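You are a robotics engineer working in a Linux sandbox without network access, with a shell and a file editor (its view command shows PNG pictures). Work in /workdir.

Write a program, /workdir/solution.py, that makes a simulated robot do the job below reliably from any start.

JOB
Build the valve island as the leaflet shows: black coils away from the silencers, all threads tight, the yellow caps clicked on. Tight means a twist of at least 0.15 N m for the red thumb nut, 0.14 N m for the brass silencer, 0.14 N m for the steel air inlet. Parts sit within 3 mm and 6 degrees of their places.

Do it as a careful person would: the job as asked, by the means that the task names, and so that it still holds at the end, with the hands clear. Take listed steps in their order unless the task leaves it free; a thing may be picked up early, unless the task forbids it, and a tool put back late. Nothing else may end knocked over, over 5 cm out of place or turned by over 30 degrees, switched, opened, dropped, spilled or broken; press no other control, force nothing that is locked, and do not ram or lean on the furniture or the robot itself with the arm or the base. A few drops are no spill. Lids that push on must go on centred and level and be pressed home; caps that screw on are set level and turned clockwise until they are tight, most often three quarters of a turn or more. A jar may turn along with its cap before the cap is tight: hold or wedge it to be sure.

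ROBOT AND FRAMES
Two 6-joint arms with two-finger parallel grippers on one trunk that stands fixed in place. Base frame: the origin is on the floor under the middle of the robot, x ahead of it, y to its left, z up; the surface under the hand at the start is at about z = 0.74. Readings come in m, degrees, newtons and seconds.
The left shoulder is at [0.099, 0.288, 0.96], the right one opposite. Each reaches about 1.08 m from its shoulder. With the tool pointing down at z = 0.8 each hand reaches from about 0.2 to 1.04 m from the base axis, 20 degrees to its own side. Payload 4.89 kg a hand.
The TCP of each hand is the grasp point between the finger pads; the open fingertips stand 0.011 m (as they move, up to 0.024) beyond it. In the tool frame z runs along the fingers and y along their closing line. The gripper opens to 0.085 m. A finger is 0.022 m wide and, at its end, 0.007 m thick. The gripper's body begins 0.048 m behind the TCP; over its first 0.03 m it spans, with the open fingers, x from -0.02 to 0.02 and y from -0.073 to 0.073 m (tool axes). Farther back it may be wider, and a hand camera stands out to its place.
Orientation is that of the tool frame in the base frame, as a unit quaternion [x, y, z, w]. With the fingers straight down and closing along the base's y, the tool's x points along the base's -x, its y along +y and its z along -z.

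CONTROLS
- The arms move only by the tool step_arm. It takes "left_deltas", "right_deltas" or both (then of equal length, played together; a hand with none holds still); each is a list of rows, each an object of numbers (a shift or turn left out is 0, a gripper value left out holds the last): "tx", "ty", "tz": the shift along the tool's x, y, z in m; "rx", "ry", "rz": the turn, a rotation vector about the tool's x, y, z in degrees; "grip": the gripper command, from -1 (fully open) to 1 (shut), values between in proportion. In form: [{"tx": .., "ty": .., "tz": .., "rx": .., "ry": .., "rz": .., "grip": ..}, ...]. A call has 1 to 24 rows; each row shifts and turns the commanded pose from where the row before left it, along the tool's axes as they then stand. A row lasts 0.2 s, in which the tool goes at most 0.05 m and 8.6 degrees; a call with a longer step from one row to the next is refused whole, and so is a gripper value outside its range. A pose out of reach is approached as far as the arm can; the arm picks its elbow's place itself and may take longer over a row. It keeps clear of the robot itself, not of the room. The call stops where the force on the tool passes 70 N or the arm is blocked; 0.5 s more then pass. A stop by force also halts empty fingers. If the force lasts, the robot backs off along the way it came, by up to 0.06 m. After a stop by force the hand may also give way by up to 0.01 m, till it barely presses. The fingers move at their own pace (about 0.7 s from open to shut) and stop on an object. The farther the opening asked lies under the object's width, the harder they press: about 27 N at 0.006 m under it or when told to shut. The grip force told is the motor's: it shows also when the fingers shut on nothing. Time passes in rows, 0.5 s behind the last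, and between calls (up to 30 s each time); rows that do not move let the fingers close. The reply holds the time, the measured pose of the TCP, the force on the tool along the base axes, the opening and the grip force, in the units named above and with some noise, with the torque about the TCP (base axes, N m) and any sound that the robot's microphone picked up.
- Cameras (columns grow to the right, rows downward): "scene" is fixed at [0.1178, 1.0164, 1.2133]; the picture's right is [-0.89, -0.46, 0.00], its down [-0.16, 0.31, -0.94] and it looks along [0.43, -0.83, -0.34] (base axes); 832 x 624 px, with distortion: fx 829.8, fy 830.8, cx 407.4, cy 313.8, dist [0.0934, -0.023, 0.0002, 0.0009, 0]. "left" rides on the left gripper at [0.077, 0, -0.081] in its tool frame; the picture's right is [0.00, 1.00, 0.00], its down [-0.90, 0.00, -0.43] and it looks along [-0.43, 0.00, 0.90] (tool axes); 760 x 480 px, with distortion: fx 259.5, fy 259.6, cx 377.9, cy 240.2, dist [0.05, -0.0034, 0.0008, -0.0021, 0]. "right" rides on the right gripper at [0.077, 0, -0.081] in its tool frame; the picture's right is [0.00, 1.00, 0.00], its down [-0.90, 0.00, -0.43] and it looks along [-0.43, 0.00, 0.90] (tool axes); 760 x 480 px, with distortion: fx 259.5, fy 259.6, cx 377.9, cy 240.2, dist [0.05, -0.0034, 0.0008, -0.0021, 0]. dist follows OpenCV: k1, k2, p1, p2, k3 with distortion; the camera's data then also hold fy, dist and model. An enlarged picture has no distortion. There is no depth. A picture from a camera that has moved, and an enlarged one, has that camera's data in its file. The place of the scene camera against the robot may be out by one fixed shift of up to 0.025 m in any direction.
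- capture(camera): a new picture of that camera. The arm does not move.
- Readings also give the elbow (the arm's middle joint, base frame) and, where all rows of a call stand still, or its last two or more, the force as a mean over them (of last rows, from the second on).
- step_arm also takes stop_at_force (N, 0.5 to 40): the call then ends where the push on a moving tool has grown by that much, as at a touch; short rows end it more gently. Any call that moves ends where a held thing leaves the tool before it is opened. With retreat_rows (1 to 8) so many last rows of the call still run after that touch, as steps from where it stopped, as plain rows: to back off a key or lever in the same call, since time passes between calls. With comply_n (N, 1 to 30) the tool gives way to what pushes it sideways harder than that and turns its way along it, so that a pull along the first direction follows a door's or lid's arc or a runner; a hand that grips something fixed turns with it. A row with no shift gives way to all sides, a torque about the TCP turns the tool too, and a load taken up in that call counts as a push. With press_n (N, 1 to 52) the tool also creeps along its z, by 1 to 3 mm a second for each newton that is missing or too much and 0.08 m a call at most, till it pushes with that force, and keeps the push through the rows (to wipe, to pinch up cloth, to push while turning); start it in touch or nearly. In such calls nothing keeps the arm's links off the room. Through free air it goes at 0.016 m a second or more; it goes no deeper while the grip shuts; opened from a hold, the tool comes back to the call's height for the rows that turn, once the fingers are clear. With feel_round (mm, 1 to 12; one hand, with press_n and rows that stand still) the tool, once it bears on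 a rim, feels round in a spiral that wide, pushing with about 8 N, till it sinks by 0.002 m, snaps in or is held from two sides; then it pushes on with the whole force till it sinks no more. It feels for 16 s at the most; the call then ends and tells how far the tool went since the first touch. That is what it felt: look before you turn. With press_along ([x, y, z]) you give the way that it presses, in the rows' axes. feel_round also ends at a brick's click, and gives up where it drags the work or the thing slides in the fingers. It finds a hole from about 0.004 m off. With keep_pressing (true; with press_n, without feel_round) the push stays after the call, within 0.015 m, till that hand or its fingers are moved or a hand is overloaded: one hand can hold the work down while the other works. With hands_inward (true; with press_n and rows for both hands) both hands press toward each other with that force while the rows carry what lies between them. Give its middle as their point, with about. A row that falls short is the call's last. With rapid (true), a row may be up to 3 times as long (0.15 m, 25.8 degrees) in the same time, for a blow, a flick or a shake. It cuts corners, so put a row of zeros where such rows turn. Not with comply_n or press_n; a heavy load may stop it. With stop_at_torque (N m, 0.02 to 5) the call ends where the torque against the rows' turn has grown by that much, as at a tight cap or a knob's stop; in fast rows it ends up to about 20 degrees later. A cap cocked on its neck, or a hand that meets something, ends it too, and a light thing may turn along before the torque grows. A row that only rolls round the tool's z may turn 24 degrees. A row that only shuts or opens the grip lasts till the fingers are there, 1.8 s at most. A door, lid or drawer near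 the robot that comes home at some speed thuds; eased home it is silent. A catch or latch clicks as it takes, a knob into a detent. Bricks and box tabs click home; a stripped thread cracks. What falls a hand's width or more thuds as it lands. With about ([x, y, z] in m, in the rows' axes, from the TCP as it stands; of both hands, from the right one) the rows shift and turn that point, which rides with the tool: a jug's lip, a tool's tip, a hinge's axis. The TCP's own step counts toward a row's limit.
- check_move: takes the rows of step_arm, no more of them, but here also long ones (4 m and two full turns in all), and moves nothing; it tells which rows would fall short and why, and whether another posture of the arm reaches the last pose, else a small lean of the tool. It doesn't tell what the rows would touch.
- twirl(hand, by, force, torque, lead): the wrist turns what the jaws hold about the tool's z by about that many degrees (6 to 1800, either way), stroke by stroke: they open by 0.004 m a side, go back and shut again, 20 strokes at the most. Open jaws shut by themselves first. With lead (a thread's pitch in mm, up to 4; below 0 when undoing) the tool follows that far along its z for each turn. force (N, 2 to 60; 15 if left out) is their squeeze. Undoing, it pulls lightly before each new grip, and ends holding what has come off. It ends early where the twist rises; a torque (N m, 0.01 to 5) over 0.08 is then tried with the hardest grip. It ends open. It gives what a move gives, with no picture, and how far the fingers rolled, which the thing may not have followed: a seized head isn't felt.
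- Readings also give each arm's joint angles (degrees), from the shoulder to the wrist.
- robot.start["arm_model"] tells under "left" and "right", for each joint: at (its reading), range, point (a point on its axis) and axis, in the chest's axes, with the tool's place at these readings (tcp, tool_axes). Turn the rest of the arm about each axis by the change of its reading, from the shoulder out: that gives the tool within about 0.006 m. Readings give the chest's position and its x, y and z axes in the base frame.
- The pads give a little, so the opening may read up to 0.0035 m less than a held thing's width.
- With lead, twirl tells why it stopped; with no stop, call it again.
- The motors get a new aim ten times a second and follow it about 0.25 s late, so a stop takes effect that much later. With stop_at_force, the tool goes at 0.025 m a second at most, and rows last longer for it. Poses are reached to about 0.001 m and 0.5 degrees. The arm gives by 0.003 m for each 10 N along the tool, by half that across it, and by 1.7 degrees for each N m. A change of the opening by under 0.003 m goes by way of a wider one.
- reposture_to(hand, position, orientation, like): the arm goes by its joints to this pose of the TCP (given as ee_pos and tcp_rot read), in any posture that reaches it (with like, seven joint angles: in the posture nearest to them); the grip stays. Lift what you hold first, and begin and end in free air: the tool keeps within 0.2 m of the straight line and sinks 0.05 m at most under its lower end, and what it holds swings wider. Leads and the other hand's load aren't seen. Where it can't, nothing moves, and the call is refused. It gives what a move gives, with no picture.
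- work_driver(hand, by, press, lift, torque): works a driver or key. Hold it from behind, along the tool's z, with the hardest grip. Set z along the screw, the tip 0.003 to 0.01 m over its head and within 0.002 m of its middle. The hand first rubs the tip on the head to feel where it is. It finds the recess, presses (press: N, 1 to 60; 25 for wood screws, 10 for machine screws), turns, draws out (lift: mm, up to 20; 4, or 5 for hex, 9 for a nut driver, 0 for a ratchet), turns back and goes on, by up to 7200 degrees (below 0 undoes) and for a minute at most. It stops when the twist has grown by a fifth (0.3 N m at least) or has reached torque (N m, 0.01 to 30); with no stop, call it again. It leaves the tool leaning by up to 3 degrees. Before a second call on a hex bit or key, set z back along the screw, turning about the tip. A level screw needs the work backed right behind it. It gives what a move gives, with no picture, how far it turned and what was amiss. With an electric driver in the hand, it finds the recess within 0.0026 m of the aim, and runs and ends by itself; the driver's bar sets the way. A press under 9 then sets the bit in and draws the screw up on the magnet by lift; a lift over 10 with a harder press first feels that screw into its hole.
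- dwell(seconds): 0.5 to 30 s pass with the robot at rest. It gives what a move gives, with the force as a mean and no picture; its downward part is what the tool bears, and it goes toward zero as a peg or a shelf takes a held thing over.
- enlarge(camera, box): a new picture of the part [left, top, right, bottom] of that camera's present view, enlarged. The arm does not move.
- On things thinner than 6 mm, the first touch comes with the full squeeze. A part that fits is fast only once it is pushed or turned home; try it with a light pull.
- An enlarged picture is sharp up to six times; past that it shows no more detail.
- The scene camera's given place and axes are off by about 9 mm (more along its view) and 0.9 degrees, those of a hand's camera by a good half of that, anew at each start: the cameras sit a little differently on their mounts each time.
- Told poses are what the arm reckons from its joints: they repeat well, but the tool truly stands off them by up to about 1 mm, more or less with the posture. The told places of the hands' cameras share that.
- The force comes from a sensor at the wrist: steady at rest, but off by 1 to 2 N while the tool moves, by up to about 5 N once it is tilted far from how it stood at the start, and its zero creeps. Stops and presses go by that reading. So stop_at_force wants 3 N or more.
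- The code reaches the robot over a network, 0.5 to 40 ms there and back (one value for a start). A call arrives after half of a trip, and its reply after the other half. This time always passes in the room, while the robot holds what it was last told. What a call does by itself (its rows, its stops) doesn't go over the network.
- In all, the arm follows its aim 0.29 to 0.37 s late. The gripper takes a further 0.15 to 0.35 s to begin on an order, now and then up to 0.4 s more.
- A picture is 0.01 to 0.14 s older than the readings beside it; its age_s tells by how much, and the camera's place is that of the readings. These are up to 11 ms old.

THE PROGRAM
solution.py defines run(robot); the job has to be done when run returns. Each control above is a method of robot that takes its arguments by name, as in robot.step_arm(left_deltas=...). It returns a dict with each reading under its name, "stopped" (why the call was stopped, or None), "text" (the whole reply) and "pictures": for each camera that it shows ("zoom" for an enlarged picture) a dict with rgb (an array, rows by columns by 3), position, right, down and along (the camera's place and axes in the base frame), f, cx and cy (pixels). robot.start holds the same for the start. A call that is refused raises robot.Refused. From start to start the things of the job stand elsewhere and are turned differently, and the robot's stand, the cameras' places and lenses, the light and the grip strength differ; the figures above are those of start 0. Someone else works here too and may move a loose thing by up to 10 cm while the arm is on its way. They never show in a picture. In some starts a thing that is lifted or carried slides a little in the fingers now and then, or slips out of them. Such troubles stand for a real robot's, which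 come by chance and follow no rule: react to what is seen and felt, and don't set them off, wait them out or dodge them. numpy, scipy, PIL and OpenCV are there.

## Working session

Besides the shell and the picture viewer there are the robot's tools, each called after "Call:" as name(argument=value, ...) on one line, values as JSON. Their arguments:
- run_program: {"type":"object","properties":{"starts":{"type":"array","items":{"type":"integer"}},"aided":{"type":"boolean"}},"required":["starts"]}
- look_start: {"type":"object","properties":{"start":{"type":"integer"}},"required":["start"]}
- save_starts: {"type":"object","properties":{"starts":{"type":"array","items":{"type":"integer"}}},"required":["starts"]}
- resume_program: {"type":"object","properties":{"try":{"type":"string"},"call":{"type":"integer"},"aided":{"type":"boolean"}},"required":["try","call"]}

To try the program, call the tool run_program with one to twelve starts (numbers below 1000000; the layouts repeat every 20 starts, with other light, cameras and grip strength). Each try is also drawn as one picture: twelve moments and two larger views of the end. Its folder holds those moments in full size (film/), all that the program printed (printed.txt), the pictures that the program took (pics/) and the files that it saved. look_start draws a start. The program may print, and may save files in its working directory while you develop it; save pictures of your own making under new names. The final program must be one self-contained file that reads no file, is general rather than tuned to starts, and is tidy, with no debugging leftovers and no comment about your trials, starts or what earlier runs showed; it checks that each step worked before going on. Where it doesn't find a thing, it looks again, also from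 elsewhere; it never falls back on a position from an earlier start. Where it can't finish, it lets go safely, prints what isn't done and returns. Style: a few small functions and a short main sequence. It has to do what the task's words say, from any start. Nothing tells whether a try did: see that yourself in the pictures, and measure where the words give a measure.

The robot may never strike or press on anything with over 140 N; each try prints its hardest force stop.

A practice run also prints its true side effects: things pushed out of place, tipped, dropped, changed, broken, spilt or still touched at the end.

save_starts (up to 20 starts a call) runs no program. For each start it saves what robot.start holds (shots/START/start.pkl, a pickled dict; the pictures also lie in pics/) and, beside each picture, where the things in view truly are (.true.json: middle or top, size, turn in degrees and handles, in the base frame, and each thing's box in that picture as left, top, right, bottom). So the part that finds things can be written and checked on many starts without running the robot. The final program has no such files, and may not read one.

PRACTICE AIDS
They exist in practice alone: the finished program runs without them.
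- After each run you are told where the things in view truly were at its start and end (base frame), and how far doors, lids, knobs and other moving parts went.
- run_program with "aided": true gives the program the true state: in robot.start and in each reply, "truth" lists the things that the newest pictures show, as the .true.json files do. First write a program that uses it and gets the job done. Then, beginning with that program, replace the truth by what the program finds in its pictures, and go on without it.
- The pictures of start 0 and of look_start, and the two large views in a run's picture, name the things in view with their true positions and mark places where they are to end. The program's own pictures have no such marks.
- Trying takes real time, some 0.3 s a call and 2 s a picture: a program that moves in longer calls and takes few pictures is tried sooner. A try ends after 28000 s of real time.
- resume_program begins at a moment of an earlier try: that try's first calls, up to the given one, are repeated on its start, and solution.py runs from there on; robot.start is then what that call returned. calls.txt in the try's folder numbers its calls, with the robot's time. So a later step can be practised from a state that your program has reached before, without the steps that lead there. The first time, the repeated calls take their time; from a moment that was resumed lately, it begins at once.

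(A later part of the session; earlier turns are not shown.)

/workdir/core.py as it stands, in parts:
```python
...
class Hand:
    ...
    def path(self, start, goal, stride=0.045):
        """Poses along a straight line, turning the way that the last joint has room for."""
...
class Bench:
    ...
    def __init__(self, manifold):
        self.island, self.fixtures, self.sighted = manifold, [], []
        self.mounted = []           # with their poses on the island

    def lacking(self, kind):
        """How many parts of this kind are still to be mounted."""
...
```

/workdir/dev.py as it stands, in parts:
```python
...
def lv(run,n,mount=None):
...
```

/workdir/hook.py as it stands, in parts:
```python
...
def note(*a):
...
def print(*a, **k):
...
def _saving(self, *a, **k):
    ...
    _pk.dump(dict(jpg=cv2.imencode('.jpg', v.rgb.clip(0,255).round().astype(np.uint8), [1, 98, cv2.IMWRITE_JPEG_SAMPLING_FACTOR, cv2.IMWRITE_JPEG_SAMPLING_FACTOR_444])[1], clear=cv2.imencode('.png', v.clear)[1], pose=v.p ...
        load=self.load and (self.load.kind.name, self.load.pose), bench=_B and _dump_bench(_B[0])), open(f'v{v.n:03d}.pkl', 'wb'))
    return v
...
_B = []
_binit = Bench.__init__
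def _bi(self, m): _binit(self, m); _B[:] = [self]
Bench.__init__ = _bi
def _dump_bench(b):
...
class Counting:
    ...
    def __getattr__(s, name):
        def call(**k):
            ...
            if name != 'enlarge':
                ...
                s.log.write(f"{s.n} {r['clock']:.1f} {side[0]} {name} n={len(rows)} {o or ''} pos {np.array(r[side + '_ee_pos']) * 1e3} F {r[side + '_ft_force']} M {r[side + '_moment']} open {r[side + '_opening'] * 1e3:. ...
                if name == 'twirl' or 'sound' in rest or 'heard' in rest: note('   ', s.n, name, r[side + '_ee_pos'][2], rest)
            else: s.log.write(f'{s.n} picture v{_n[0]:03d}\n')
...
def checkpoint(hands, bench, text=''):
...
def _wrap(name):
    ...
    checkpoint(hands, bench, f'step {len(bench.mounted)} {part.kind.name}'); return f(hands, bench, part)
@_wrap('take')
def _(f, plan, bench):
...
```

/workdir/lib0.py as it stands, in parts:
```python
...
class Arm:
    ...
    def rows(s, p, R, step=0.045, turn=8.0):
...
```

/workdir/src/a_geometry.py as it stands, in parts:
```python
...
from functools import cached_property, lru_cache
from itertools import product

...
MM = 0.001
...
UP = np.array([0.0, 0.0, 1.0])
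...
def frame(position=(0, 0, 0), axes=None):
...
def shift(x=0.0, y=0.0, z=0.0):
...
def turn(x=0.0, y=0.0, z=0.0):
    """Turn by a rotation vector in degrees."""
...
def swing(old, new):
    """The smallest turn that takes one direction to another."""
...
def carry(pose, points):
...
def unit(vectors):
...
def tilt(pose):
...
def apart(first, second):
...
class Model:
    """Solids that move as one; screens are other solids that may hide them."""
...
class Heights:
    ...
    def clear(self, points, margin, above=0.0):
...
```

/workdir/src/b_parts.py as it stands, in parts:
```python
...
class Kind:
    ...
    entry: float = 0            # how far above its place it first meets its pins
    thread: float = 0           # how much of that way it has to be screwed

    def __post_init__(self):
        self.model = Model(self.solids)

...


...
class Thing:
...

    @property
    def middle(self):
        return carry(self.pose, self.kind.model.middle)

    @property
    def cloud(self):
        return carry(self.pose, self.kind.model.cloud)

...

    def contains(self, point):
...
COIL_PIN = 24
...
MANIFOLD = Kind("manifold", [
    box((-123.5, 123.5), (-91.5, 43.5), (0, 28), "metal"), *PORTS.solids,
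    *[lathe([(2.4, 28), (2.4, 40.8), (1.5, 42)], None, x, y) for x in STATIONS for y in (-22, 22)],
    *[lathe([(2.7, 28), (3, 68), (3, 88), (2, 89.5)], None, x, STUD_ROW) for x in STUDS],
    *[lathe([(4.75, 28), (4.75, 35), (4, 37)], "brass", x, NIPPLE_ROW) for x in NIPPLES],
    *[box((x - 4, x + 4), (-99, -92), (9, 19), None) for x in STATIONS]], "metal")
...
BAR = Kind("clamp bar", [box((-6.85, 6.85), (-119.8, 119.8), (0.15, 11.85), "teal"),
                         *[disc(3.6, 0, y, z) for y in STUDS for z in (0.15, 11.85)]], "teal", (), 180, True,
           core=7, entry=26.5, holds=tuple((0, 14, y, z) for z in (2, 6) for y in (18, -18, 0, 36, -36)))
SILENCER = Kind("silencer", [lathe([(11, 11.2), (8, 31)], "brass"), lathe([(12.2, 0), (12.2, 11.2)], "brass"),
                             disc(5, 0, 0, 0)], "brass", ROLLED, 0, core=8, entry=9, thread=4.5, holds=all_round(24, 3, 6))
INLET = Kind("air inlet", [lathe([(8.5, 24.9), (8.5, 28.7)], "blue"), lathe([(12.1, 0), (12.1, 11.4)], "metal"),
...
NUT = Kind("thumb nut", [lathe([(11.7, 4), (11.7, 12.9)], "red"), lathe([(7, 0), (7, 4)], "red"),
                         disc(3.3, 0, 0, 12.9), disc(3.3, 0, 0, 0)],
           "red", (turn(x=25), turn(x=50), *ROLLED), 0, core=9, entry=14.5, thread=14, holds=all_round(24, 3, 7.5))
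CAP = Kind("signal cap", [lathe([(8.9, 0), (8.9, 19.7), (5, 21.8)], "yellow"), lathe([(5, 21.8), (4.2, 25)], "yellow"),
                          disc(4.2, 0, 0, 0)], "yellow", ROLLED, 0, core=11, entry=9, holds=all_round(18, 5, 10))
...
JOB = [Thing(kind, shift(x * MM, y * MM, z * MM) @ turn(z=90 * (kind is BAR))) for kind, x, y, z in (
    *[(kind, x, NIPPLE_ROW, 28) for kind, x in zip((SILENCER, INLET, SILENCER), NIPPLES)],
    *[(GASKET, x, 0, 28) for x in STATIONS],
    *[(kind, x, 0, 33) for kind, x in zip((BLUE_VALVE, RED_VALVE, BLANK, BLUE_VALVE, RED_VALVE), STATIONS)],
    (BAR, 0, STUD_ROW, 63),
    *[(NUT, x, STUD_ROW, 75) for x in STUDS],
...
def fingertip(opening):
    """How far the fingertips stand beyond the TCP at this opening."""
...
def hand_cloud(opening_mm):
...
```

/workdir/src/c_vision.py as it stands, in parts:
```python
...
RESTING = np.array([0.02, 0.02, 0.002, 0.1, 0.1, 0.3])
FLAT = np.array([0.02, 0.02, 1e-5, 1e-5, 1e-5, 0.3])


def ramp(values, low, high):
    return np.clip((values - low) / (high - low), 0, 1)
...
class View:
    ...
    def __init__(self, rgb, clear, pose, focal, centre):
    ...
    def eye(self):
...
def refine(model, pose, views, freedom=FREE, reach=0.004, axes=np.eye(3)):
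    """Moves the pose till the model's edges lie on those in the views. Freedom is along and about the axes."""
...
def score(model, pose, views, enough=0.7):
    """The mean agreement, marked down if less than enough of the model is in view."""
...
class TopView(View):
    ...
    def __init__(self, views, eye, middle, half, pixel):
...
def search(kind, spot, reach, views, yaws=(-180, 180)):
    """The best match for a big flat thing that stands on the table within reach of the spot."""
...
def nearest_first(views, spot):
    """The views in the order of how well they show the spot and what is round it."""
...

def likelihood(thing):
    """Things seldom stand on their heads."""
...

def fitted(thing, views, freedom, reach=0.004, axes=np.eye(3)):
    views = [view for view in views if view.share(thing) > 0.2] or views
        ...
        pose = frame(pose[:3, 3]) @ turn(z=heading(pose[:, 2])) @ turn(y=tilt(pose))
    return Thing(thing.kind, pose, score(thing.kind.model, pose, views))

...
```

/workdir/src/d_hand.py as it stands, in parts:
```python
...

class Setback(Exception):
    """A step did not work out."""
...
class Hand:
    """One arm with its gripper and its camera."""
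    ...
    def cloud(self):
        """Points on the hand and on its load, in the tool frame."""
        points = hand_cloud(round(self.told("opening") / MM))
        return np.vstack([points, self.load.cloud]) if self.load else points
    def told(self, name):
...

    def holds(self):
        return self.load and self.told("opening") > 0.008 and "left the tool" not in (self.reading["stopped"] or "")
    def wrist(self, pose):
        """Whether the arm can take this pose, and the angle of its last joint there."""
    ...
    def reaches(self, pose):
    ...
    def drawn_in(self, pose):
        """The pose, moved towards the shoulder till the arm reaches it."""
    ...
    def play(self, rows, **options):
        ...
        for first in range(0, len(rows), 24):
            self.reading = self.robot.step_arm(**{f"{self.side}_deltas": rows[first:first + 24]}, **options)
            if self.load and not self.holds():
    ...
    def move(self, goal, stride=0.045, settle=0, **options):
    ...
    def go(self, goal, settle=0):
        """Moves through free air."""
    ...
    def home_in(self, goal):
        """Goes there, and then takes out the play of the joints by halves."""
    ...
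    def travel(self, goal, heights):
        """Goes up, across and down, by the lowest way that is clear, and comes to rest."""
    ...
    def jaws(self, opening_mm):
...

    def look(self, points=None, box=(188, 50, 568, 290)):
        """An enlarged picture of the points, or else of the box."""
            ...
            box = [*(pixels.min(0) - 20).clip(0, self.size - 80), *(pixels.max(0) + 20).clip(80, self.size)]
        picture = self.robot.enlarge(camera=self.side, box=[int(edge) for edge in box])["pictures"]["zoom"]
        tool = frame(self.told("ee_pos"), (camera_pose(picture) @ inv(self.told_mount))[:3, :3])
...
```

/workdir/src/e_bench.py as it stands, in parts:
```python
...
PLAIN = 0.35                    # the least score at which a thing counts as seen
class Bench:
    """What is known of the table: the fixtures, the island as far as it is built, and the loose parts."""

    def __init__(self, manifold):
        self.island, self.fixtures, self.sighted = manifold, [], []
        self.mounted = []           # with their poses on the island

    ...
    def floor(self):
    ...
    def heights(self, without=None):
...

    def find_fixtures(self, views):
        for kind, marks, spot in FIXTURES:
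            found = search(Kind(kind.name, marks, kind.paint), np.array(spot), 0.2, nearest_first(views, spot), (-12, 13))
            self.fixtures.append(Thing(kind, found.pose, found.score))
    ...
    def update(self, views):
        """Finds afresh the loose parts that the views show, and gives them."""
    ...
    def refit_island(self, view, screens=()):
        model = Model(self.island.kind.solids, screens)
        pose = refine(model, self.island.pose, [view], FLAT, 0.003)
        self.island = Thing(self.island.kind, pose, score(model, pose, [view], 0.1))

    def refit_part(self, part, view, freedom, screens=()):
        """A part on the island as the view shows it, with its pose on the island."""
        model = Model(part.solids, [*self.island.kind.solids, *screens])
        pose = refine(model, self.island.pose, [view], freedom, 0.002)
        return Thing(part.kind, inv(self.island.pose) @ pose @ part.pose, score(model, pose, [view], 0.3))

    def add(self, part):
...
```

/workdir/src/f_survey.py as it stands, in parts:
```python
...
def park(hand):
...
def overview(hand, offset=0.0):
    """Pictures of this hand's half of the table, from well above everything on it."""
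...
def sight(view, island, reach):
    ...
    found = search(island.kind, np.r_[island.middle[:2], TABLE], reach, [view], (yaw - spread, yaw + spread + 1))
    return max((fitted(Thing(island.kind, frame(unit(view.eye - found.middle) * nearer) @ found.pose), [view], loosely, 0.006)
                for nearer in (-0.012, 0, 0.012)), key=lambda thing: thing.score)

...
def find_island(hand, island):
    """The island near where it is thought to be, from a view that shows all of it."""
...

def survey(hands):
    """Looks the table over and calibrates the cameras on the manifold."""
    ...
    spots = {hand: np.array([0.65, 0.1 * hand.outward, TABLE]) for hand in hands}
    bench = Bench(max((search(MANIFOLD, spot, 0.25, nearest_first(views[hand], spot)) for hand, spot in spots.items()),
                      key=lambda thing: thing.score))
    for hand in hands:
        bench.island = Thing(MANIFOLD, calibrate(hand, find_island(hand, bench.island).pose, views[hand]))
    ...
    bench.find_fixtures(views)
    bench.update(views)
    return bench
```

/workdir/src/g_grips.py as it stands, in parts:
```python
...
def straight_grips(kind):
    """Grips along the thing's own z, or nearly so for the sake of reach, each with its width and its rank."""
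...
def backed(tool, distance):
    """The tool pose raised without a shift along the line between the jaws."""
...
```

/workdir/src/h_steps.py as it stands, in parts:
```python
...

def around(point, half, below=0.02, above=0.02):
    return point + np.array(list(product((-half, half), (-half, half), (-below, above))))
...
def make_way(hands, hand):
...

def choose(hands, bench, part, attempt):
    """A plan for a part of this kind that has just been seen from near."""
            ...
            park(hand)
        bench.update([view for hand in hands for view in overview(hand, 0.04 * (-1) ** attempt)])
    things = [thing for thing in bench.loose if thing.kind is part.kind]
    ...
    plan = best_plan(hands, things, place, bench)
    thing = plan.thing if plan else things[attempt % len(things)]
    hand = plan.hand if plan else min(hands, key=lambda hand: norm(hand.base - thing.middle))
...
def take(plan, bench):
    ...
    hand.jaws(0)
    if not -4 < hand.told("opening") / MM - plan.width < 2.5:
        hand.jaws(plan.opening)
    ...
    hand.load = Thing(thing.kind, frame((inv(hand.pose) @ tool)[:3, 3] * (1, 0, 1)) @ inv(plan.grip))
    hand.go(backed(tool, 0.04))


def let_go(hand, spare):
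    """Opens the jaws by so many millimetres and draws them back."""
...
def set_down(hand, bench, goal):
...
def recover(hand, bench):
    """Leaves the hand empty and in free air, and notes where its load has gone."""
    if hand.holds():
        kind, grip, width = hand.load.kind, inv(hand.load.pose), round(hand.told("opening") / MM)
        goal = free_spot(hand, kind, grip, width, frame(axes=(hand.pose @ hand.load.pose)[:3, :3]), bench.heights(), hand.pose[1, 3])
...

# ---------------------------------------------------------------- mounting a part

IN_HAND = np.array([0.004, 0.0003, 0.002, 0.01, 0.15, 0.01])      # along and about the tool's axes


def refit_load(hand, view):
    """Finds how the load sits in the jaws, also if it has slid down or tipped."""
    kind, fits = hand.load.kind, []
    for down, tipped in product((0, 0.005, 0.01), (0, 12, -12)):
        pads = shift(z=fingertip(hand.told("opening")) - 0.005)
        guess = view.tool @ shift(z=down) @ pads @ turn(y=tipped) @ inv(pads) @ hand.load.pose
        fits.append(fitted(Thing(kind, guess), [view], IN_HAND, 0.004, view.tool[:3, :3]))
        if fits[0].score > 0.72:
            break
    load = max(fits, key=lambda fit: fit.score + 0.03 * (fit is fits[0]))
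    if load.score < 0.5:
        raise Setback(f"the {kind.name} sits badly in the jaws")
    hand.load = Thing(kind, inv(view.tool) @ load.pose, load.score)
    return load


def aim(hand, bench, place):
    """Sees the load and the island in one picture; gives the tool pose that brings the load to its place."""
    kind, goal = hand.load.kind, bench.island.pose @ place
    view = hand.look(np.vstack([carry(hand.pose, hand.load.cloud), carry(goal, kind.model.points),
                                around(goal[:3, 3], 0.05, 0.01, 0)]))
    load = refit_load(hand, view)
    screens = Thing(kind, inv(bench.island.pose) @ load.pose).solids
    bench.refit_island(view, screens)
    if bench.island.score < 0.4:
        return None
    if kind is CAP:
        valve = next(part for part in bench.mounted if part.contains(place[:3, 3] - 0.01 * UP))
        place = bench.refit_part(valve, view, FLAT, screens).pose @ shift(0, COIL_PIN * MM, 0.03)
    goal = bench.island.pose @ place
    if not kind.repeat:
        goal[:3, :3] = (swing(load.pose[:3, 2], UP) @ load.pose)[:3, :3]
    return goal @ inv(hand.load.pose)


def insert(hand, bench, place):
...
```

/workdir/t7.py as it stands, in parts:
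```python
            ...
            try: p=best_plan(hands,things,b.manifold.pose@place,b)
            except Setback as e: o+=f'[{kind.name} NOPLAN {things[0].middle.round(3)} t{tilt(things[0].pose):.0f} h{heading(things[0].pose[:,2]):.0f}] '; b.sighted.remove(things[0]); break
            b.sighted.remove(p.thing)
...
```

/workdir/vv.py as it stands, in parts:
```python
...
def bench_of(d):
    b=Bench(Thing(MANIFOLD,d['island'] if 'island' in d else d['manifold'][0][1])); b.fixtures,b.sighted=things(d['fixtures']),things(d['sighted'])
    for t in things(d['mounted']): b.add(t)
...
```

```bash
cd /workdir && cp -r src src_017 && python - <<'E'
import re
def sub(f,a,b,n=1):
    s=open(f).read(); assert s.count(a)>=1,(f,a); open(f,'w').write(s.replace(a,b) if n==0 else s.replace(a,b,n))
f='src/b_parts.py'
sub(f,'''    thread: float = 0           # how much of that way it has to be screwed
''','''    thread: float = 0           # how much of that way it has to be screwed
    pitch: float = 0
''')
sub(f,'entry=9, thread=4.5, holds','entry=9, thread=4.5, pitch=1.5, holds',0)
sub(f,'entry=14.5, thread=14, holds','entry=14.5, thread=5.7, pitch=1, holds')
f='src/c_vision.py'
sub(f,'''FLAT = np.array([0.02, 0.02, 1e-5, 1e-5, 1e-5, 0.3])
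''','''FLAT = np.array([0.02, 0.02, 1e-5, 1e-5, 1e-5, 0.3])
ON_A_PIN = np.array([0.0003, 0.0003, 0.01, 1e-5, 1e-5, 1e-5])
IN_HAND = np.array([0.004, 0.0003, 0.002, 0.01, 0.15, 0.01])
''')
sub(f,'def fitted(thing, views, freedom, reach=0.004, axes=np.eye(3)):','def fitted(thing, views, freedom, reach=0.004, axes=np.eye(3), enough=0.7):')
sub(f,'return Thing(thing.kind, pose, score(thing.kind.model, pose, views))','return Thing(thing.kind, pose, score(thing.kind.model, pose, views, enough))')
f='src/d_hand.py'
sub(f,'''    def holds(self):''','''    def call(self, control, **arguments):
        try:
            return getattr(self.robot, control)(**arguments)
        except self.robot.Refused as refusal:
            raise Setback(f"{control} was refused: {refusal}") from None

    def holds(self):''')
sub(f,'''self.reading = self.robot.step_arm(**{f"{self.side}_deltas": rows[first:first + 24]}, **options)''','''self.reading = self.call("step_arm", **{f"{self.side}_deltas": rows[first:first + 24]}, **options)''')
sub(f,'''self.robot.enlarge(camera=self.side, box=''','''self.call("enlarge", camera=self.side, box=''')
sub(f,'''    def look(self''','''    def twirl(self, degrees, pitch):
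        """Screws in what is between the jaws; tells whether it has come tight."""
        self.reading = self.call("twirl", hand=self.side, by=float(degrees), force=15, torque=TIGHT, lead=pitch)
        return "rose to the torque asked for" in (self.reading["stopped"] or "")

    def look(self''')
sub(f,'''class Setback(Exception):''','''TIGHT = 0.22                    # N m, with a margin over what the job asks for


class Setback(Exception):''')
f='src/e_bench.py'
sub(f,'''    def __init__(self, manifold):
        self.island, self.fixtures, self.sighted = manifold, [], []
''','''    def __init__(self):
        self.island, self.fixtures, self.sighted = None, [], []
''')
sub(f,'''    def find_fixtures(self, views):
''','''    def find_fixtures(self, views):
        self.fixtures = []
''')
sub(f,'''        model = Model(self.island.kind.solids, screens)
''','''        model = Model([solid for solid in self.island.kind.solids if solid not in screens], screens)
''')
sub(f,'''    def refit_part(self, part, view, freedom, screens=()):
        """A part on the island as the view shows it, with its pose on the island."""
        model = Model(part.solids, [*self.island.kind.solids, *screens])
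        pose = refine(model, self.island.pose, [view], freedom, 0.002)
''','''    def refit_part(self, part, view, freedom, screens=(), lift=0.0):
        """A part on the island, or so far above its place, as the view shows it, with its pose on the island."""
        model = Model(part.solids, [*self.island.kind.solids, *screens])
        pose = refine(model, shift(z=lift) @ self.island.pose, [view], freedom, 0.002)
''')
f='src/f_survey.py'
sub(f,'def survey(hands):','def survey(hands, bench):')
sub(f,'''    bench = Bench(max((search(MANIFOLD, spot, 0.25, nearest_first(views[hand], spot)) for hand, spot in spots.items()),
                      key=lambda thing: thing.score))
''','''    bench.island = best(search(MANIFOLD, spot, 0.25, nearest_first(views[hand], spot)) for hand, spot in spots.items())
''')
sub(f,'''    bench.update(views)
    return bench
''','''    bench.update(views)
''')
sub(f,'''    return max((fitted(Thing(island.kind, frame(unit(view.eye - found.middle) * nearer) @ found.pose), [view], loosely, 0.006)
                for nearer in (-0.012, 0, 0.012)), key=lambda thing: thing.score)''','''    poses = [frame(unit(view.eye - found.middle) * nearer) @ found.pose for nearer in (-0.012, 0, 0.012)]
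    return best(fitted(Thing(island.kind, pose), [view], loosely, 0.006) for pose in poses)''')
sub('src/c_vision.py','''def likelihood(thing):''','''def best(things):
    return max(things, key=lambda thing: thing.score)


def likelihood(thing):''')
f='src/g_grips.py'
open(f,'a').write('''

def grip_on(hands, kind, place):
    """The hand and the grip for turning a part that stands on its thread, as upright as the reach allows."""
    options = [(rank + abs(hand.wrist(place @ grip)[1]) / 120 + 2 * apart(place, hand.pose), hand, grip)
               for hand, (grip, _, rank) in product(hands, straight_grips(kind))
               if hand.reaches(place @ grip) and hand.reaches(backed(place @ grip, 0.04))]
    if not options:
        raise Setback(f"the {kind.name} is out of reach")
    return min(options, key=lambda option: option[0])[1:]
''')
f='src/h_steps.py'
s=open(f).read()
s=s[:s.index('# ---------------------------------------------------------------- mounting a part')]
s=s.replace('''    hand.go(backed(tool, 0.04))
''','''    if hand.move(backed(tool, 0.04), 0.005, stop_at_force=20):
        hand.jaws(plan.opening)
        raise Setback(f"the {thing.kind.name} does not come free")
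''')
s+='''# ---------------------------------------------------------------- mounting a part

def refit_load(hand, view):
    """Finds how the load sits in the jaws. Of the poses that fit, one that has not slid or tipped is likelier."""
    kind, axes, fits = hand.load.kind, view.tool[:3, :3], []
    pads = shift(z=fingertip(hand.told("opening")) - 0.005)
    for down, tipped in product(np.arange(0, 0.011, 0.002), range(-15, 16, 3 if kind is BAR else 15)):
        pose = view.tool @ shift(z=down) @ pads @ turn(y=tipped) @ inv(pads) @ hand.load.pose
        fit = fitted(Thing(kind, pose), [view], IN_HAND, 0.004, axes, 0.35)
        aside = (fit.middle - carry(view.tool, hand.load.middle)) @ axes[:, 0] / MM
        fits.append((fit.score - 0.02 * min(aside ** 2, 9) - 0.05 * bool(down or tipped) - down - abs(tipped) / 1000, fit))
    load = max(fits, key=lambda entry: entry[0])[1]
    if load.score < 0.45:
        raise Setback(f"the {kind.name} sits badly in the jaws")
    hand.load = Thing(kind, inv(view.tool) @ load.pose, load.score)
    return load


def follow_island(hand, bench, view, screens):
    bench.refit_island(view, screens)
    if bench.island.score < PLAIN:
        bench.island = find_island(hand, bench.island)
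        raise Setback("the island was not where it had been")


def aim(hand, bench, place):
    """Sees the load and the island in one picture; gives the tool pose that brings the load to its place."""
    kind, goal = hand.load.kind, bench.island.pose @ place
    view = hand.look(np.vstack([carry(hand.pose, hand.load.cloud), carry(goal, kind.model.points),
                                around(goal[:3, 3], 0.05, 0.01, 0)]))
    load = refit_load(hand, view)
    screens = Thing(kind, inv(bench.island.pose) @ load.pose).solids
    follow_island(hand, bench, view, screens)
    if kind is CAP:
        valve = next(part for part in bench.mounted if part.contains(place[:3, 3] - 0.01 * UP))
        place = bench.refit_part(valve, view, FLAT, screens).pose @ shift(0, COIL_PIN * MM, 0.03)
    goal = bench.island.pose @ place
    if not kind.repeat:
        goal[:3, :3] = (swing(load.pose[:3, 2], UP) @ load.pose)[:3, :3]
    tool = goal @ inv(hand.load.pose)
    if tilt(tool) < 165 or not bench.floor().clear(carry(tool, hand_cloud(hand.opening)), 0, -0.002):
        raise Setback(f"the {kind.name} has slid too far in the jaws")
    return tool


def lower(hand, tool):
    """Feels the load down its pins; tells whether it got home, or to the start of its thread. A cap must click."""
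    kind = hand.load.kind
    hand.home_in(shift(z=kind.entry * MM + 0.002) @ tool)
    hand.move(shift(z=-0.004) @ tool, 0.0015, stop_at_force=8)
    if kind is CAP and not hand.heard("snap") and (hand.pose - tool)[2, 3] < 0.005:
        hand.move(shift(z=-0.008) @ tool, 0.001, stop_at_force=25)
    note('left', (hand.pose - tool)[:3, 3] * 1e3, hand.heard('snap'))
    return hand.heard("snap") if kind is CAP else -3 < (hand.pose - tool)[2, 3] / MM - kind.thread < 2


def insert(hand, bench, place):
    kind = hand.load.kind
    tool = bench.island.pose @ place @ inv(hand.load.pose)
    for aside in (0, 0, 0.001, -0.001):
        hand.travel(hand.drawn_in(backed(tool, kind.entry * MM + 0.02)), bench.heights())
        tool = aim(hand, bench, place) @ shift(aside)
        if lower(hand, tool):
            return let_go(hand, 6)
        hand.go(shift(z=kind.entry * MM + 0.01) @ tool)
    raise Setback(f"the {kind.name} does not go on")


def examine(hand, bench, part, freedom, lifts):
    """The part as a new picture shows it, at one of these heights above its place."""
    place = bench.island.pose @ part.pose
    view = hand.look(np.vstack([carry(place, part.kind.model.points), around(place[:3, 3], 0.06, 0.01, 0)]))
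    follow_island(hand, bench, view, part.solids)
    return best(bench.refit_part(part, view, freedom, lift=lift) for lift in lifts)


def confirm(hand, bench, part):
    """Adds the part to the island if it is seen on its pins, from here or from a little higher up and aside."""
    for _ in range(2):
        seen = examine(hand, bench, part, FLAT, [part.kind.thread * MM])
        note('confirm', round(bench.island.score, 2), round(seen.score, 2), (seen.middle - part.middle) * 1e3)
        if seen.score > 0.45 and norm((seen.middle - part.middle)[:2]) < 0.002:
            return bench.add(part if part.kind.thread else seen)
        hand.go(hand.drawn_in(shift(z=0.03) @ hand.pose @ turn(z=-np.copysign(45, hand.wrist(hand.pose)[1]))), settle=2)
    bench.sighted.append(Thing(part.kind, bench.island.pose @ part.pose, 1.0))
    raise Setback(f"the {part.kind.name} does not sit in its place")


def mount(hands, bench, part):
    """Brings a part to its pins, by way of a free spot if it needs a new grip."""
    for _ in range(4):
        plan = choose(hands, bench, part)
        take(plan, bench)
        if plan.final:
            insert(plan.hand, bench, inv(bench.island.pose) @ plan.goal)
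            return confirm(plan.hand, bench, part)
        set_down(plan.hand, bench, plan.goal)
    raise Setback(f"the {part.kind.name} does not stand up")


def height_of(hand, bench, part):
    """How far a part on its thread stands above its place."""
    seen = examine(hand, bench, part, ON_A_PIN, np.arange(-2, part.kind.thread + 2, 1.5) * MM)
    note('height', round(bench.island.score, 2), round(seen.score, 2), (seen.middle - part.middle) * 1e3)
    if seen.score < PLAIN:
        raise Setback(f"the {part.kind.name} is not to be seen on its thread")
    return (seen.pose - part.pose)[2, 3]


def screw(hands, bench, part, gap=-1.0):
    """Turns a part down its thread till it is tight, or till only the gap is left under it."""
    kind, tight = part.kind, False
    hand, grip = grip_on(hands, kind, bench.island.pose @ part.pose)
    make_way(hands, hand)
    hand.jaws(36)
    hand.travel(backed(bench.island.pose @ part.pose @ grip, 0.04), bench.heights())
    for _ in range(8):
        height = height_of(hand, bench, part)
        if tight and height < 0.002 or height < gap + 0.0003:
            return let_go(hand, 0)
        if hand.move(shift(z=height) @ bench.island.pose @ part.pose @ grip, 0.003, stop_at_force=6):
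            raise Setback(f"the fingers met something at the {kind.name}")
        tight = hand.twirl(min((height - gap) / MM / kind.pitch * 360, 720), kind.pitch)
    raise Setback(f"the {kind.name} does not come tight")


def clamp(hands, bench, nuts):
    """Tightens the nuts by turns, so that the bar stays level."""
    for nut in nuts[::-1] * 2:
        screw(hands, bench, nut)


# ---------------------------------------------------------------- the job

def steps():
    """What there is to do, in order: the words for it, the function and its details."""
    yield "look the table over", survey
    nuts = [part for part in JOB if part.kind is NUT]
    for part in JOB:
        yield f"put on a {part.kind.name}", mount, part
        if part.kind is NUT:
            yield "run a thumb nut down", screw, part, 0.4 * MM
        elif part.kind.thread:
            yield f"tighten a {part.kind.name}", screw, part
        if part is nuts[-1]:
            yield "tighten the thumb nuts", clamp, nuts


def persist(hands, bench, step, *details):
    """Does the step, and does it anew after a setback; tells whether it got done."""
    for attempt in range(10):
        try:
            for hand in hands if attempt else ():
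                recover(hand, bench)
            step(hands, bench, *details)
            return True
        except Setback as setback:
            print(f"Setback: {setback}.")
    return False


def withdraw(hands, bench):
    for hand in hands:
        recover(hand, bench)
        park(hand)


def run(robot):
    hands, bench, pending = [Hand(robot, "left"), Hand(robot, "right")], Bench(), list(steps())
    while pending and persist(hands, bench, *pending[0][1:]):
        pending.pop(0)
    persist(hands, bench, withdraw)
    for words, *_ in pending:
        print(f"Not done: {words}.")
'''
s=s.replace('def choose(hands, bench, part, attempt):','def choose(hands, bench, part):')
s=s.replace('''overview(hand, 0.04 * (-1) ** attempt)])''','''overview(hand, next(OFFSETS))])''')
s=s.replace('things[attempt % len(things)]','things[0]')
s=s.replace('round(hand.told("opening") / MM)','hand.opening').replace('hand.told("opening") / MM','hand.opening')
s=s.replace('''def around(point''','''OFFSETS = cycle((0.04, -0.04, -0.04, 0.04))


def around(point''')
open(f,'w').write(s)
sub('src/a_geometry.py','from itertools import product','from itertools import cycle, product')
f='src/d_hand.py'
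sub(f,'round(self.told("opening") / MM)','self.opening',0)
sub(f,'''    @property
    def cloud(self):''','''    @property
    def opening(self):
        """In whole millimetres."""
        return round(self.told("opening") / MM)

    @property
    def cloud(self):''')
sub(f,'''    def call(self''','''    def heard(self, sound):
        return any(line.startswith("heard") and sound in line for line in self.reading["text"].splitlines())

    def call(self''')
E
grep -n "opening" src/h_steps.py | head -20; grep -rn "heard" runs/01*/log.txt | sed 's/.*heard/heard/' | cut -c1-40 | sort | uniq -c
```

```text
63:    hand.jaws(plan.opening)
68:    if not -4 < hand.opening - plan.width < 2.5:
69:        hand.jaws(plan.opening)
74:        hand.jaws(plan.opening)
80:    hand.jaws(hand.opening + spare)
95:        kind, grip, width = hand.load.kind, inv(hand.load.pose), hand.opening
112:    pads = shift(z=fingertip(hand.told("opening")) - 0.005)
147:    if tilt(tool) < 165 or not bench.floor().clear(carry(tool, hand_cloud(hand.opening)), 0, -0.002):
      1 heard: snap stopped in row 10 (right han
      3 heard: snap stopped in row 11 (right han
```

```bash
cd /workdir && cat > ed.py <<'E'
def sub(f,a,b,n=1):
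    f='/workdir/'+f; s=open(f).read(); assert s.count(a)>=1,(f,a); open(f,'w').write(s.replace(a,b) if n==0 else s.replace(a,b,n))
E
python - <<'E'
from ed import sub
f='src/h_steps.py'
sub(f,'''OFFSETS = cycle((0.04, -0.04, -0.04, 0.04))


''','')
sub('src/a_geometry.py','from itertools import cycle, product','from itertools import product')
sub(f,'overview(hand, next(OFFSETS))','overview(hand, 0.04 * (-1) ** bench.setbacks)')
sub(f,'things[0]','things[bench.setbacks % len(things)]')
sub(f,'''            print(f"Setback: {setback}.")
''','''            print(f"Setback: {setback}.")
            bench.setbacks += 1
''')
sub(f,'gap=-1.0','gap=-np.inf')
sub(f,'''return hand.heard("snap") if kind is CAP else -3 <''','''return hand.heard("snap") or -3 <''')
sub(f,'or to the start of its thread. A cap must click."""','or to the start of its thread."""')
sub('src/e_bench.py','''        self.mounted = []           # with their poses on the island
''','''        self.mounted = []           # with their poses on the island
        self.setbacks = 0           # counted, so that a new try differs from the last
''')
f='hook.py'
sub(f,'def _bi(self, m): _binit(self, m); _B[:] = [self]','def _bi(self): _binit(self); _B[:] = [self]')
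sub(f,'bench=_B and _dump_bench(_B[0])','bench=_B and _B[0].island and _dump_bench(_B[0])')
sub(f,'''@_wrap('take')''','''@_wrap('screw')
def _(f, hands, bench, part, *a):
    checkpoint(hands, bench, f'screw {part.kind.name} {part.pose[0, 3]}'); return f(hands, bench, part, *a)
@_wrap('take')''')
sub(f,"if name == 'twirl' or 'sound' in rest or 'heard' in rest: note('   ', s.n, name, r[side + '_ee_pos'][2], rest)","if name == 'twirl' or 'heard' in rest and 'snap' not in rest: note('   ', s.n, name, round(k.get('by', 0)), r[side + '_ee_pos'][2], rest.replace('fingers rolled', '').replace('the twist at the wrist rose to the torque asked for', 'TIGHT')[:110])")
sub('vv.py',"b=Bench(Thing(MANIFOLD,d['island'] if 'island' in d else d['manifold'][0][1]));","b=Bench(); b.island=Thing(MANIFOLD,d['island']);")
E
./build.sh hook.py && python -m pyflakes core.py 2>/dev/null; python - <<'E'
import sys; sys.path.insert(0,'/workdir')
from cpl import *
import core
core.note=print
class H: pass
for run,n in (((17,5),95),((17,5),101),((17,1),36),((17,1),115),((17,5),82),((17,18),82),((17,1),83),((17,1),71),((17,5),111),((17,1),43),((17,1),28),((17,1),63)):
    v=lv(run,n); k,p=v.d['load']; h=H(); h.load=l0=Thing(K[k],p); h.told=lambda n:v.d['opening']
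    refit_load(h,v); print(run,n,k,((h.load.middle-l0.middle)*1e3).round(1),round(np.degrees(h.load.pose[0,2]-p[0,2]),1),round(h.load.score,2))
E
```

```text
(17, 5) 95 thumb nut [-0.3  0.   5.9] -0.8 0.94
(17, 5) 101 thumb nut [0. 0. 0.] -0.5 0.94
(17, 1) 36 silencer [-0.6  0.   0.3] -4.8 0.65
(17, 1) 115 thumb nut [0.8 0.  0.6] -1.0 0.69
(17, 5) 82 clamp bar [-0.   0.  -0.2] -0.5 0.76
(17, 18) 82 clamp bar [-0.  -0.1 -0.7] -1.1 0.84
(17, 1) 83 clamp bar [-0.3 -0.  -0.2] -0.5 0.8
(17, 1) 71 blanking block [ 0.7  0.  -0.4] -0.7 0.55
(17, 5) 111 signal cap [-0.   0.   0.3] -0.1 0.71
(17, 1) 43 gasket [ 0.2 -0.1 -0.8] -0.0 0.87
(17, 1) 28 silencer [ 0.4  0.  -0.3] 0.7 0.67
(17, 1) 63 blue valve [ 0.5  0.1 -0.2] -0.4 0.78
```

Call:
run_program(starts=[0,3,4,11])

```text
start 0: the program ran to its end; ended at 1973 s after 814 calls; force stops 0; side effects: none; picture: runs/018_start0/film.png
truly, at the start (base frame, m): valve manifold middle [0.517, 0.133, 0.785], turned 9.0 degrees; green gasket middle [0.565, 0.47, 0.759], turned -90.0 degrees; blue vacuum valve middle [0.779, 0.35, 0.759], turned -93.0 degrees; green gasket middle [0.565, 0.42, 0.759], turned -90.0 degrees; red blow-off valve middle [0.38, 0.314, 0.759], turned -37.0 degrees; green gasket middle [0.565, 0.37, 0.759], turned -90.0 degrees; grey blanking block middle [0.705, 0.532, 0.759], turned -15.0 degrees; green gasket middle [0.565, 0.32, 0.759], turned -90.0 degrees; blue vacuum valve middle [0.707, 0.329, 0.767], turned 178.0 degrees; green gasket middle [0.565, 0.27, 0.759], turned -90.0 degrees; red blow-off valve middle [0.432, -0.03, 0.759], turned -138.0 degrees; teal clamp bar middle [0.733, -0.318, 0.752], turned -13.0 degrees; yellow signal cap middle [0.713, 0.16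, 0.752], turned -55.0 degrees; yellow signal cap middle [0.802, -0.19, 0.752], turned 2.0 degrees; yellow signal cap middle [0.655, -0.139, 0.76], turned -145.0 degrees; yellow signal cap middle [0.693, -0.019, 0.752], turned -152.0 degrees
truly, at the end (base frame, m): valve manifold middle [0.517, 0.131, 0.785], turned 9.0 degrees; green gasket middle [0.477, 0.152, 0.77], turned -171.0 degrees; blue vacuum valve middle [0.548, 0.162, 0.792], turned 8.0 degrees; green gasket middle [0.513, 0.157, 0.77], turned -172.0 degrees; red blow-off valve middle [0.584, 0.168, 0.792], turned 8.0 degrees; green gasket middle [0.549, 0.163, 0.77], turned -172.0 degrees; grey blanking block middle [0.513, 0.157, 0.788], turned 9.0 degrees; green gasket middle [0.441, 0.146, 0.77], turned 8.0 degrees; blue vacuum valve middle [0.442, 0.146, 0.792], turned 8.0 degrees; green gasket middle [0.584, 0.168, 0.77], turned 9.0 degrees; red blow-off valve middle [0.477, 0.151, 0.792], turned 8.0 degrees; teal clamp bar middle [0.514, 0.145, 0.809], turned 8.0 degrees; yellow signal cap middle [0.474, 0.175, 0.816], turned -54.0 degrees; yellow signal cap middle [0.581, 0.191, 0.816], turned 27.0 degrees; yellow signal cap middle [0.545, 0.186, 0.816], turned -135.0 degrees; yellow signal cap middle [0.439, 0.17, 0.816], turned -127.0 degrees
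Setback: the silencer does not stand up.
Setback: the silencer does not stand up.
Setback: the signal cap slipped out of the right hand.

start 3: the program ran to its end; ended at 1734 s after 718 calls; force stops 0; side effects: none; picture: runs/018_start3/film.png
truly, at the start (base frame, m): valve manifold middle [0.786, 0.072, 0.785], turned 170.0 degrees; green gasket middle [0.715, 0.42, 0.759], turned -90.0 degrees; blue vacuum valve middle [0.526, 0.233, 0.759], turned 5.0 degrees; green gasket middle [0.715, 0.37, 0.759], turned -90.0 degrees; red blow-off valve middle [0.897, 0.277, 0.759], turned 1.0 degrees; green gasket middle [0.715, 0.32, 0.759], turned -90.0 degrees; grey blanking block middle [0.8, 0.491, 0.755], turned 79.0 degrees; green gasket middle [0.715, 0.27, 0.759], turned -90.0 degrees; blue vacuum valve middle [0.71, 0.482, 0.759], turned 98.0 degrees; green gasket middle [0.715, 0.22, 0.759], turned -90.0 degrees; red blow-off valve middle [0.829, 0.379, 0.767], turned -137.0 degrees; teal clamp bar middle [0.798, -0.429, 0.751], turned -56.0 degrees; yellow signal cap middle [0.915, -0.178, 0.76], turned 7.0 degrees; yellow signal cap middle [0.573, 0.059, 0.752], turned -173.0 degrees; yellow signal cap middle [0.644, -0.259, 0.752], turned 6.0 degrees; yellow signal cap middle [0.863, -0.21, 0.76], turned -8.0 degrees
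truly, at the end (base frame, m): valve manifold middle [0.785, 0.073, 0.785], turned 170.0 degrees; green gasket middle [0.745, 0.054, 0.77], turned 171.0 degrees; blue vacuum valve middle [0.852, 0.036, 0.792], turned 170.0 degrees; green gasket middle [0.852, 0.035, 0.77], turned 171.0 degrees; red blow-off valve middle [0.71, 0.059, 0.792], turned 171.0 degrees; green gasket middle [0.71, 0.06, 0.77], turned 170.0 degrees; grey blanking block middle [0.781, 0.048, 0.788], turned -10.0 degrees; green gasket middle [0.781, 0.048, 0.77], turned 170.0 degrees; blue vacuum valve middle [0.746, 0.053, 0.792], turned 170.0 degrees; green gasket middle [0.817, 0.042, 0.77], turned 171.0 degrees; red blow-off valve middle [0.817, 0.042, 0.792], turned 170.0 degrees; teal clamp bar middle [0.783, 0.059, 0.809], turned -10.0 degrees; yellow signal cap middle [0.742, 0.03, 0.816], turned 27.0 degrees; yellow signal cap middle [0.847, 0.012, 0.816], turned -175.0 degrees; yellow signal cap middle [0.813, 0.018, 0.816], turned 22.0 degrees; yellow signal cap middle [0.706, 0.036, 0.816], turned 10.0 degrees
Setback: the gasket slipped out of the left hand.
Setback: the jaws missed the blue valve.
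Setback: the red valve slipped out of the left hand.
Setback: the jaws missed the red valve.

start 4: the program ran to its end; ended at 1704 s after 702 calls; force stops 0; side effects: none; picture: runs/018_start4/film.png
truly, at the start (base frame, m): valve manifold middle [0.613, -0.015, 0.785], turned -61.0 degrees; green gasket middle [0.665, 0.37, 0.759], turned -90.0 degrees; blue vacuum valve middle [0.59, 0.467, 0.759], turned 17.0 degrees; green gasket middle [0.665, 0.32, 0.759], turned -90.0 degrees; red blow-off valve middle [0.575, 0.268, 0.75], turned 10.0 degrees; green gasket middle [0.665, 0.27, 0.759], turned -90.0 degrees; grey blanking block middle [0.897, 0.394, 0.755], turned 45.0 degrees; green gasket middle [0.665, 0.22, 0.759], turned -90.0 degrees; blue vacuum valve middle [0.9, 0.26, 0.759], turned -10.0 degrees; green gasket middle [0.665, 0.17, 0.759], turned -90.0 degrees; red blow-off valve middle [0.843, 0.019, 0.759], turned 69.0 degrees; teal clamp bar middle [0.819, -0.364, 0.754], turned -18.0 degrees; yellow signal cap middle [0.874, -0.067, 0.752], turned 101.0 degrees; yellow signal cap middle [0.59, -0.349, 0.749], turned -89.0 degrees; yellow signal cap middle [0.806, -0.438, 0.752], turned 128.0 degrees; yellow signal cap middle [0.81, -0.05, 0.752], turned -110.0 degrees
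truly, at the end (base frame, m): valve manifold middle [0.612, -0.016, 0.785], turned -61.0 degrees; green gasket middle [0.67, -0.067, 0.77], turned -61.0 degrees; blue vacuum valve middle [0.653, -0.035, 0.792], turned -62.0 degrees; green gasket middle [0.6, 0.06, 0.77], turned -61.0 degrees; red blow-off valve middle [0.67, -0.067, 0.792], turned -61.0 degrees; green gasket middle [0.635, -0.003, 0.77], turned -61.0 degrees; grey blanking block middle [0.635, -0.003, 0.788], turned -61.0 degrees; green gasket middle [0.618, 0.028, 0.77], turned -61.0 degrees; blue vacuum valve middle [0.601, 0.06, 0.792], turned -61.0 degrees; green gasket middle [0.653, -0.035, 0.77], turned -61.0 degrees; red blow-off valve middle [0.618, 0.029, 0.792], turned -61.0 degrees; teal clamp bar middle [0.625, -0.008, 0.809], turned -61.0 degrees; yellow signal cap middle [0.639, 0.04, 0.816], turned 76.0 degrees; yellow signal cap middle [0.691, -0.055, 0.816], turned 101.0 degrees; yellow signal cap middle [0.674, -0.023, 0.816], turned -146.0 degrees; yellow signal cap middle [0.622, 0.071, 0.816], turned -105.0 degrees

start 11: the program ran to its end; ended at 1758 s after 811 calls; force stops 0; side effects: none; picture: runs/018_start11/film.png
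truly, at the start (base frame, m): valve manifold middle [0.725, 0.023, 0.785], turned -15.0 degrees; green gasket middle [0.715, 0.37, 0.759], turned -90.0 degrees; blue vacuum valve middle [0.817, 0.284, 0.767], turned -107.0 degrees; green gasket middle [0.715, 0.32, 0.759], turned -90.0 degrees; red blow-off valve middle [0.946, 0.37, 0.759], turned -91.0 degrees; green gasket middle [0.715, 0.27, 0.759], turned -90.0 degrees; grey blanking block middle [0.735, 0.434, 0.75], turned -123.0 degrees; green gasket middle [0.715, 0.22, 0.759], turned -90.0 degrees; blue vacuum valve middle [0.88, 0.175, 0.767], turned 61.0 degrees; green gasket middle [0.715, 0.17, 0.759], turned -90.0 degrees; red blow-off valve middle [0.945, 0.293, 0.759], turned 136.0 degrees; teal clamp bar middle [0.791, -0.415, 0.746], turned -1.0 degrees; yellow signal cap middle [0.668, -0.315, 0.76], turned -66.0 degrees; yellow signal cap middle [0.802, -0.34, 0.76], turned -59.0 degrees; yellow signal cap middle [0.779, -0.265, 0.76], turned -140.0 degrees; yellow signal cap middle [0.748, -0.37, 0.76], turned 119.0 degrees
truly, at the end (base frame, m): valve manifold middle [0.725, 0.023, 0.785], turned -15.0 degrees; green gasket middle [0.715, 0.37, 0.759], turned -90.0 degrees; blue vacuum valve middle [0.817, 0.284, 0.767], turned -107.0 degrees; green gasket middle [0.715, 0.32, 0.759], turned -90.0 degrees; red blow-off valve middle [0.946, 0.37, 0.759], turned -91.0 degrees; green gasket middle [0.715, 0.27, 0.759], turned -90.0 degrees; grey blanking block middle [0.735, 0.434, 0.75], turned -123.0 degrees; green gasket middle [0.715, 0.22, 0.759], turned -90.0 degrees; blue vacuum valve middle [0.88, 0.175, 0.767], turned 61.0 degrees; green gasket middle [0.715, 0.17, 0.759],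 turned -90.0 degrees; red blow-off valve middle [0.945, 0.293, 0.759], turned 136.0 degrees; teal clamp bar middle [0.791, -0.415, 0.746], turned -1.0 degrees; yellow signal cap middle [0.668, -0.315, 0.76], turned -66.0 degrees; yellow signal cap middle [0.802, -0.34, 0.76], turned -59.0 degrees; yellow signal cap middle [0.779, -0.265, 0.76], turned -140.0 degrees; yellow signal cap middle [0.748, -0.37, 0.76], turned 119.0 degrees
Setback: the silencer slipped out of the left hand.
Setback: the silencer does not stand up.
Setback: the silencer does not stand up.
Setback: the silencer does not stand up.
Setback: the silencer does not stand up.
Setback: the silencer does not stand up.
Setback: the silencer does not stand up.
Setback: the silencer does not stand up.
Setback: the silencer does not stand up.
Setback: the silencer does not stand up.
Not done: put on a silencer.
Not done: tighten a silencer.
Not done: put on a gasket.
Not done: put on a gasket.
Not done: put on a gasket.
Not done: put on a gasket.
Not done: put on a gasket.
Not done: put on a blue valve.
Not done: put on a red valve.
Not done: put on a blanking block.
Not done: put on a blue valve.
Not done: put on a red valve.
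Not done: put on a clamp bar.
Not done: put on a thumb nut.
Not done: run a thumb nut down.
Not done: put on a thumb nut.
Not done: run a thumb nut down.
Not done: tighten the thumb nuts.
Not done: put on a signal cap.
Not done: put on a signal cap.
Not done: put on a signal cap.
Not done: put on a signal cap.
```

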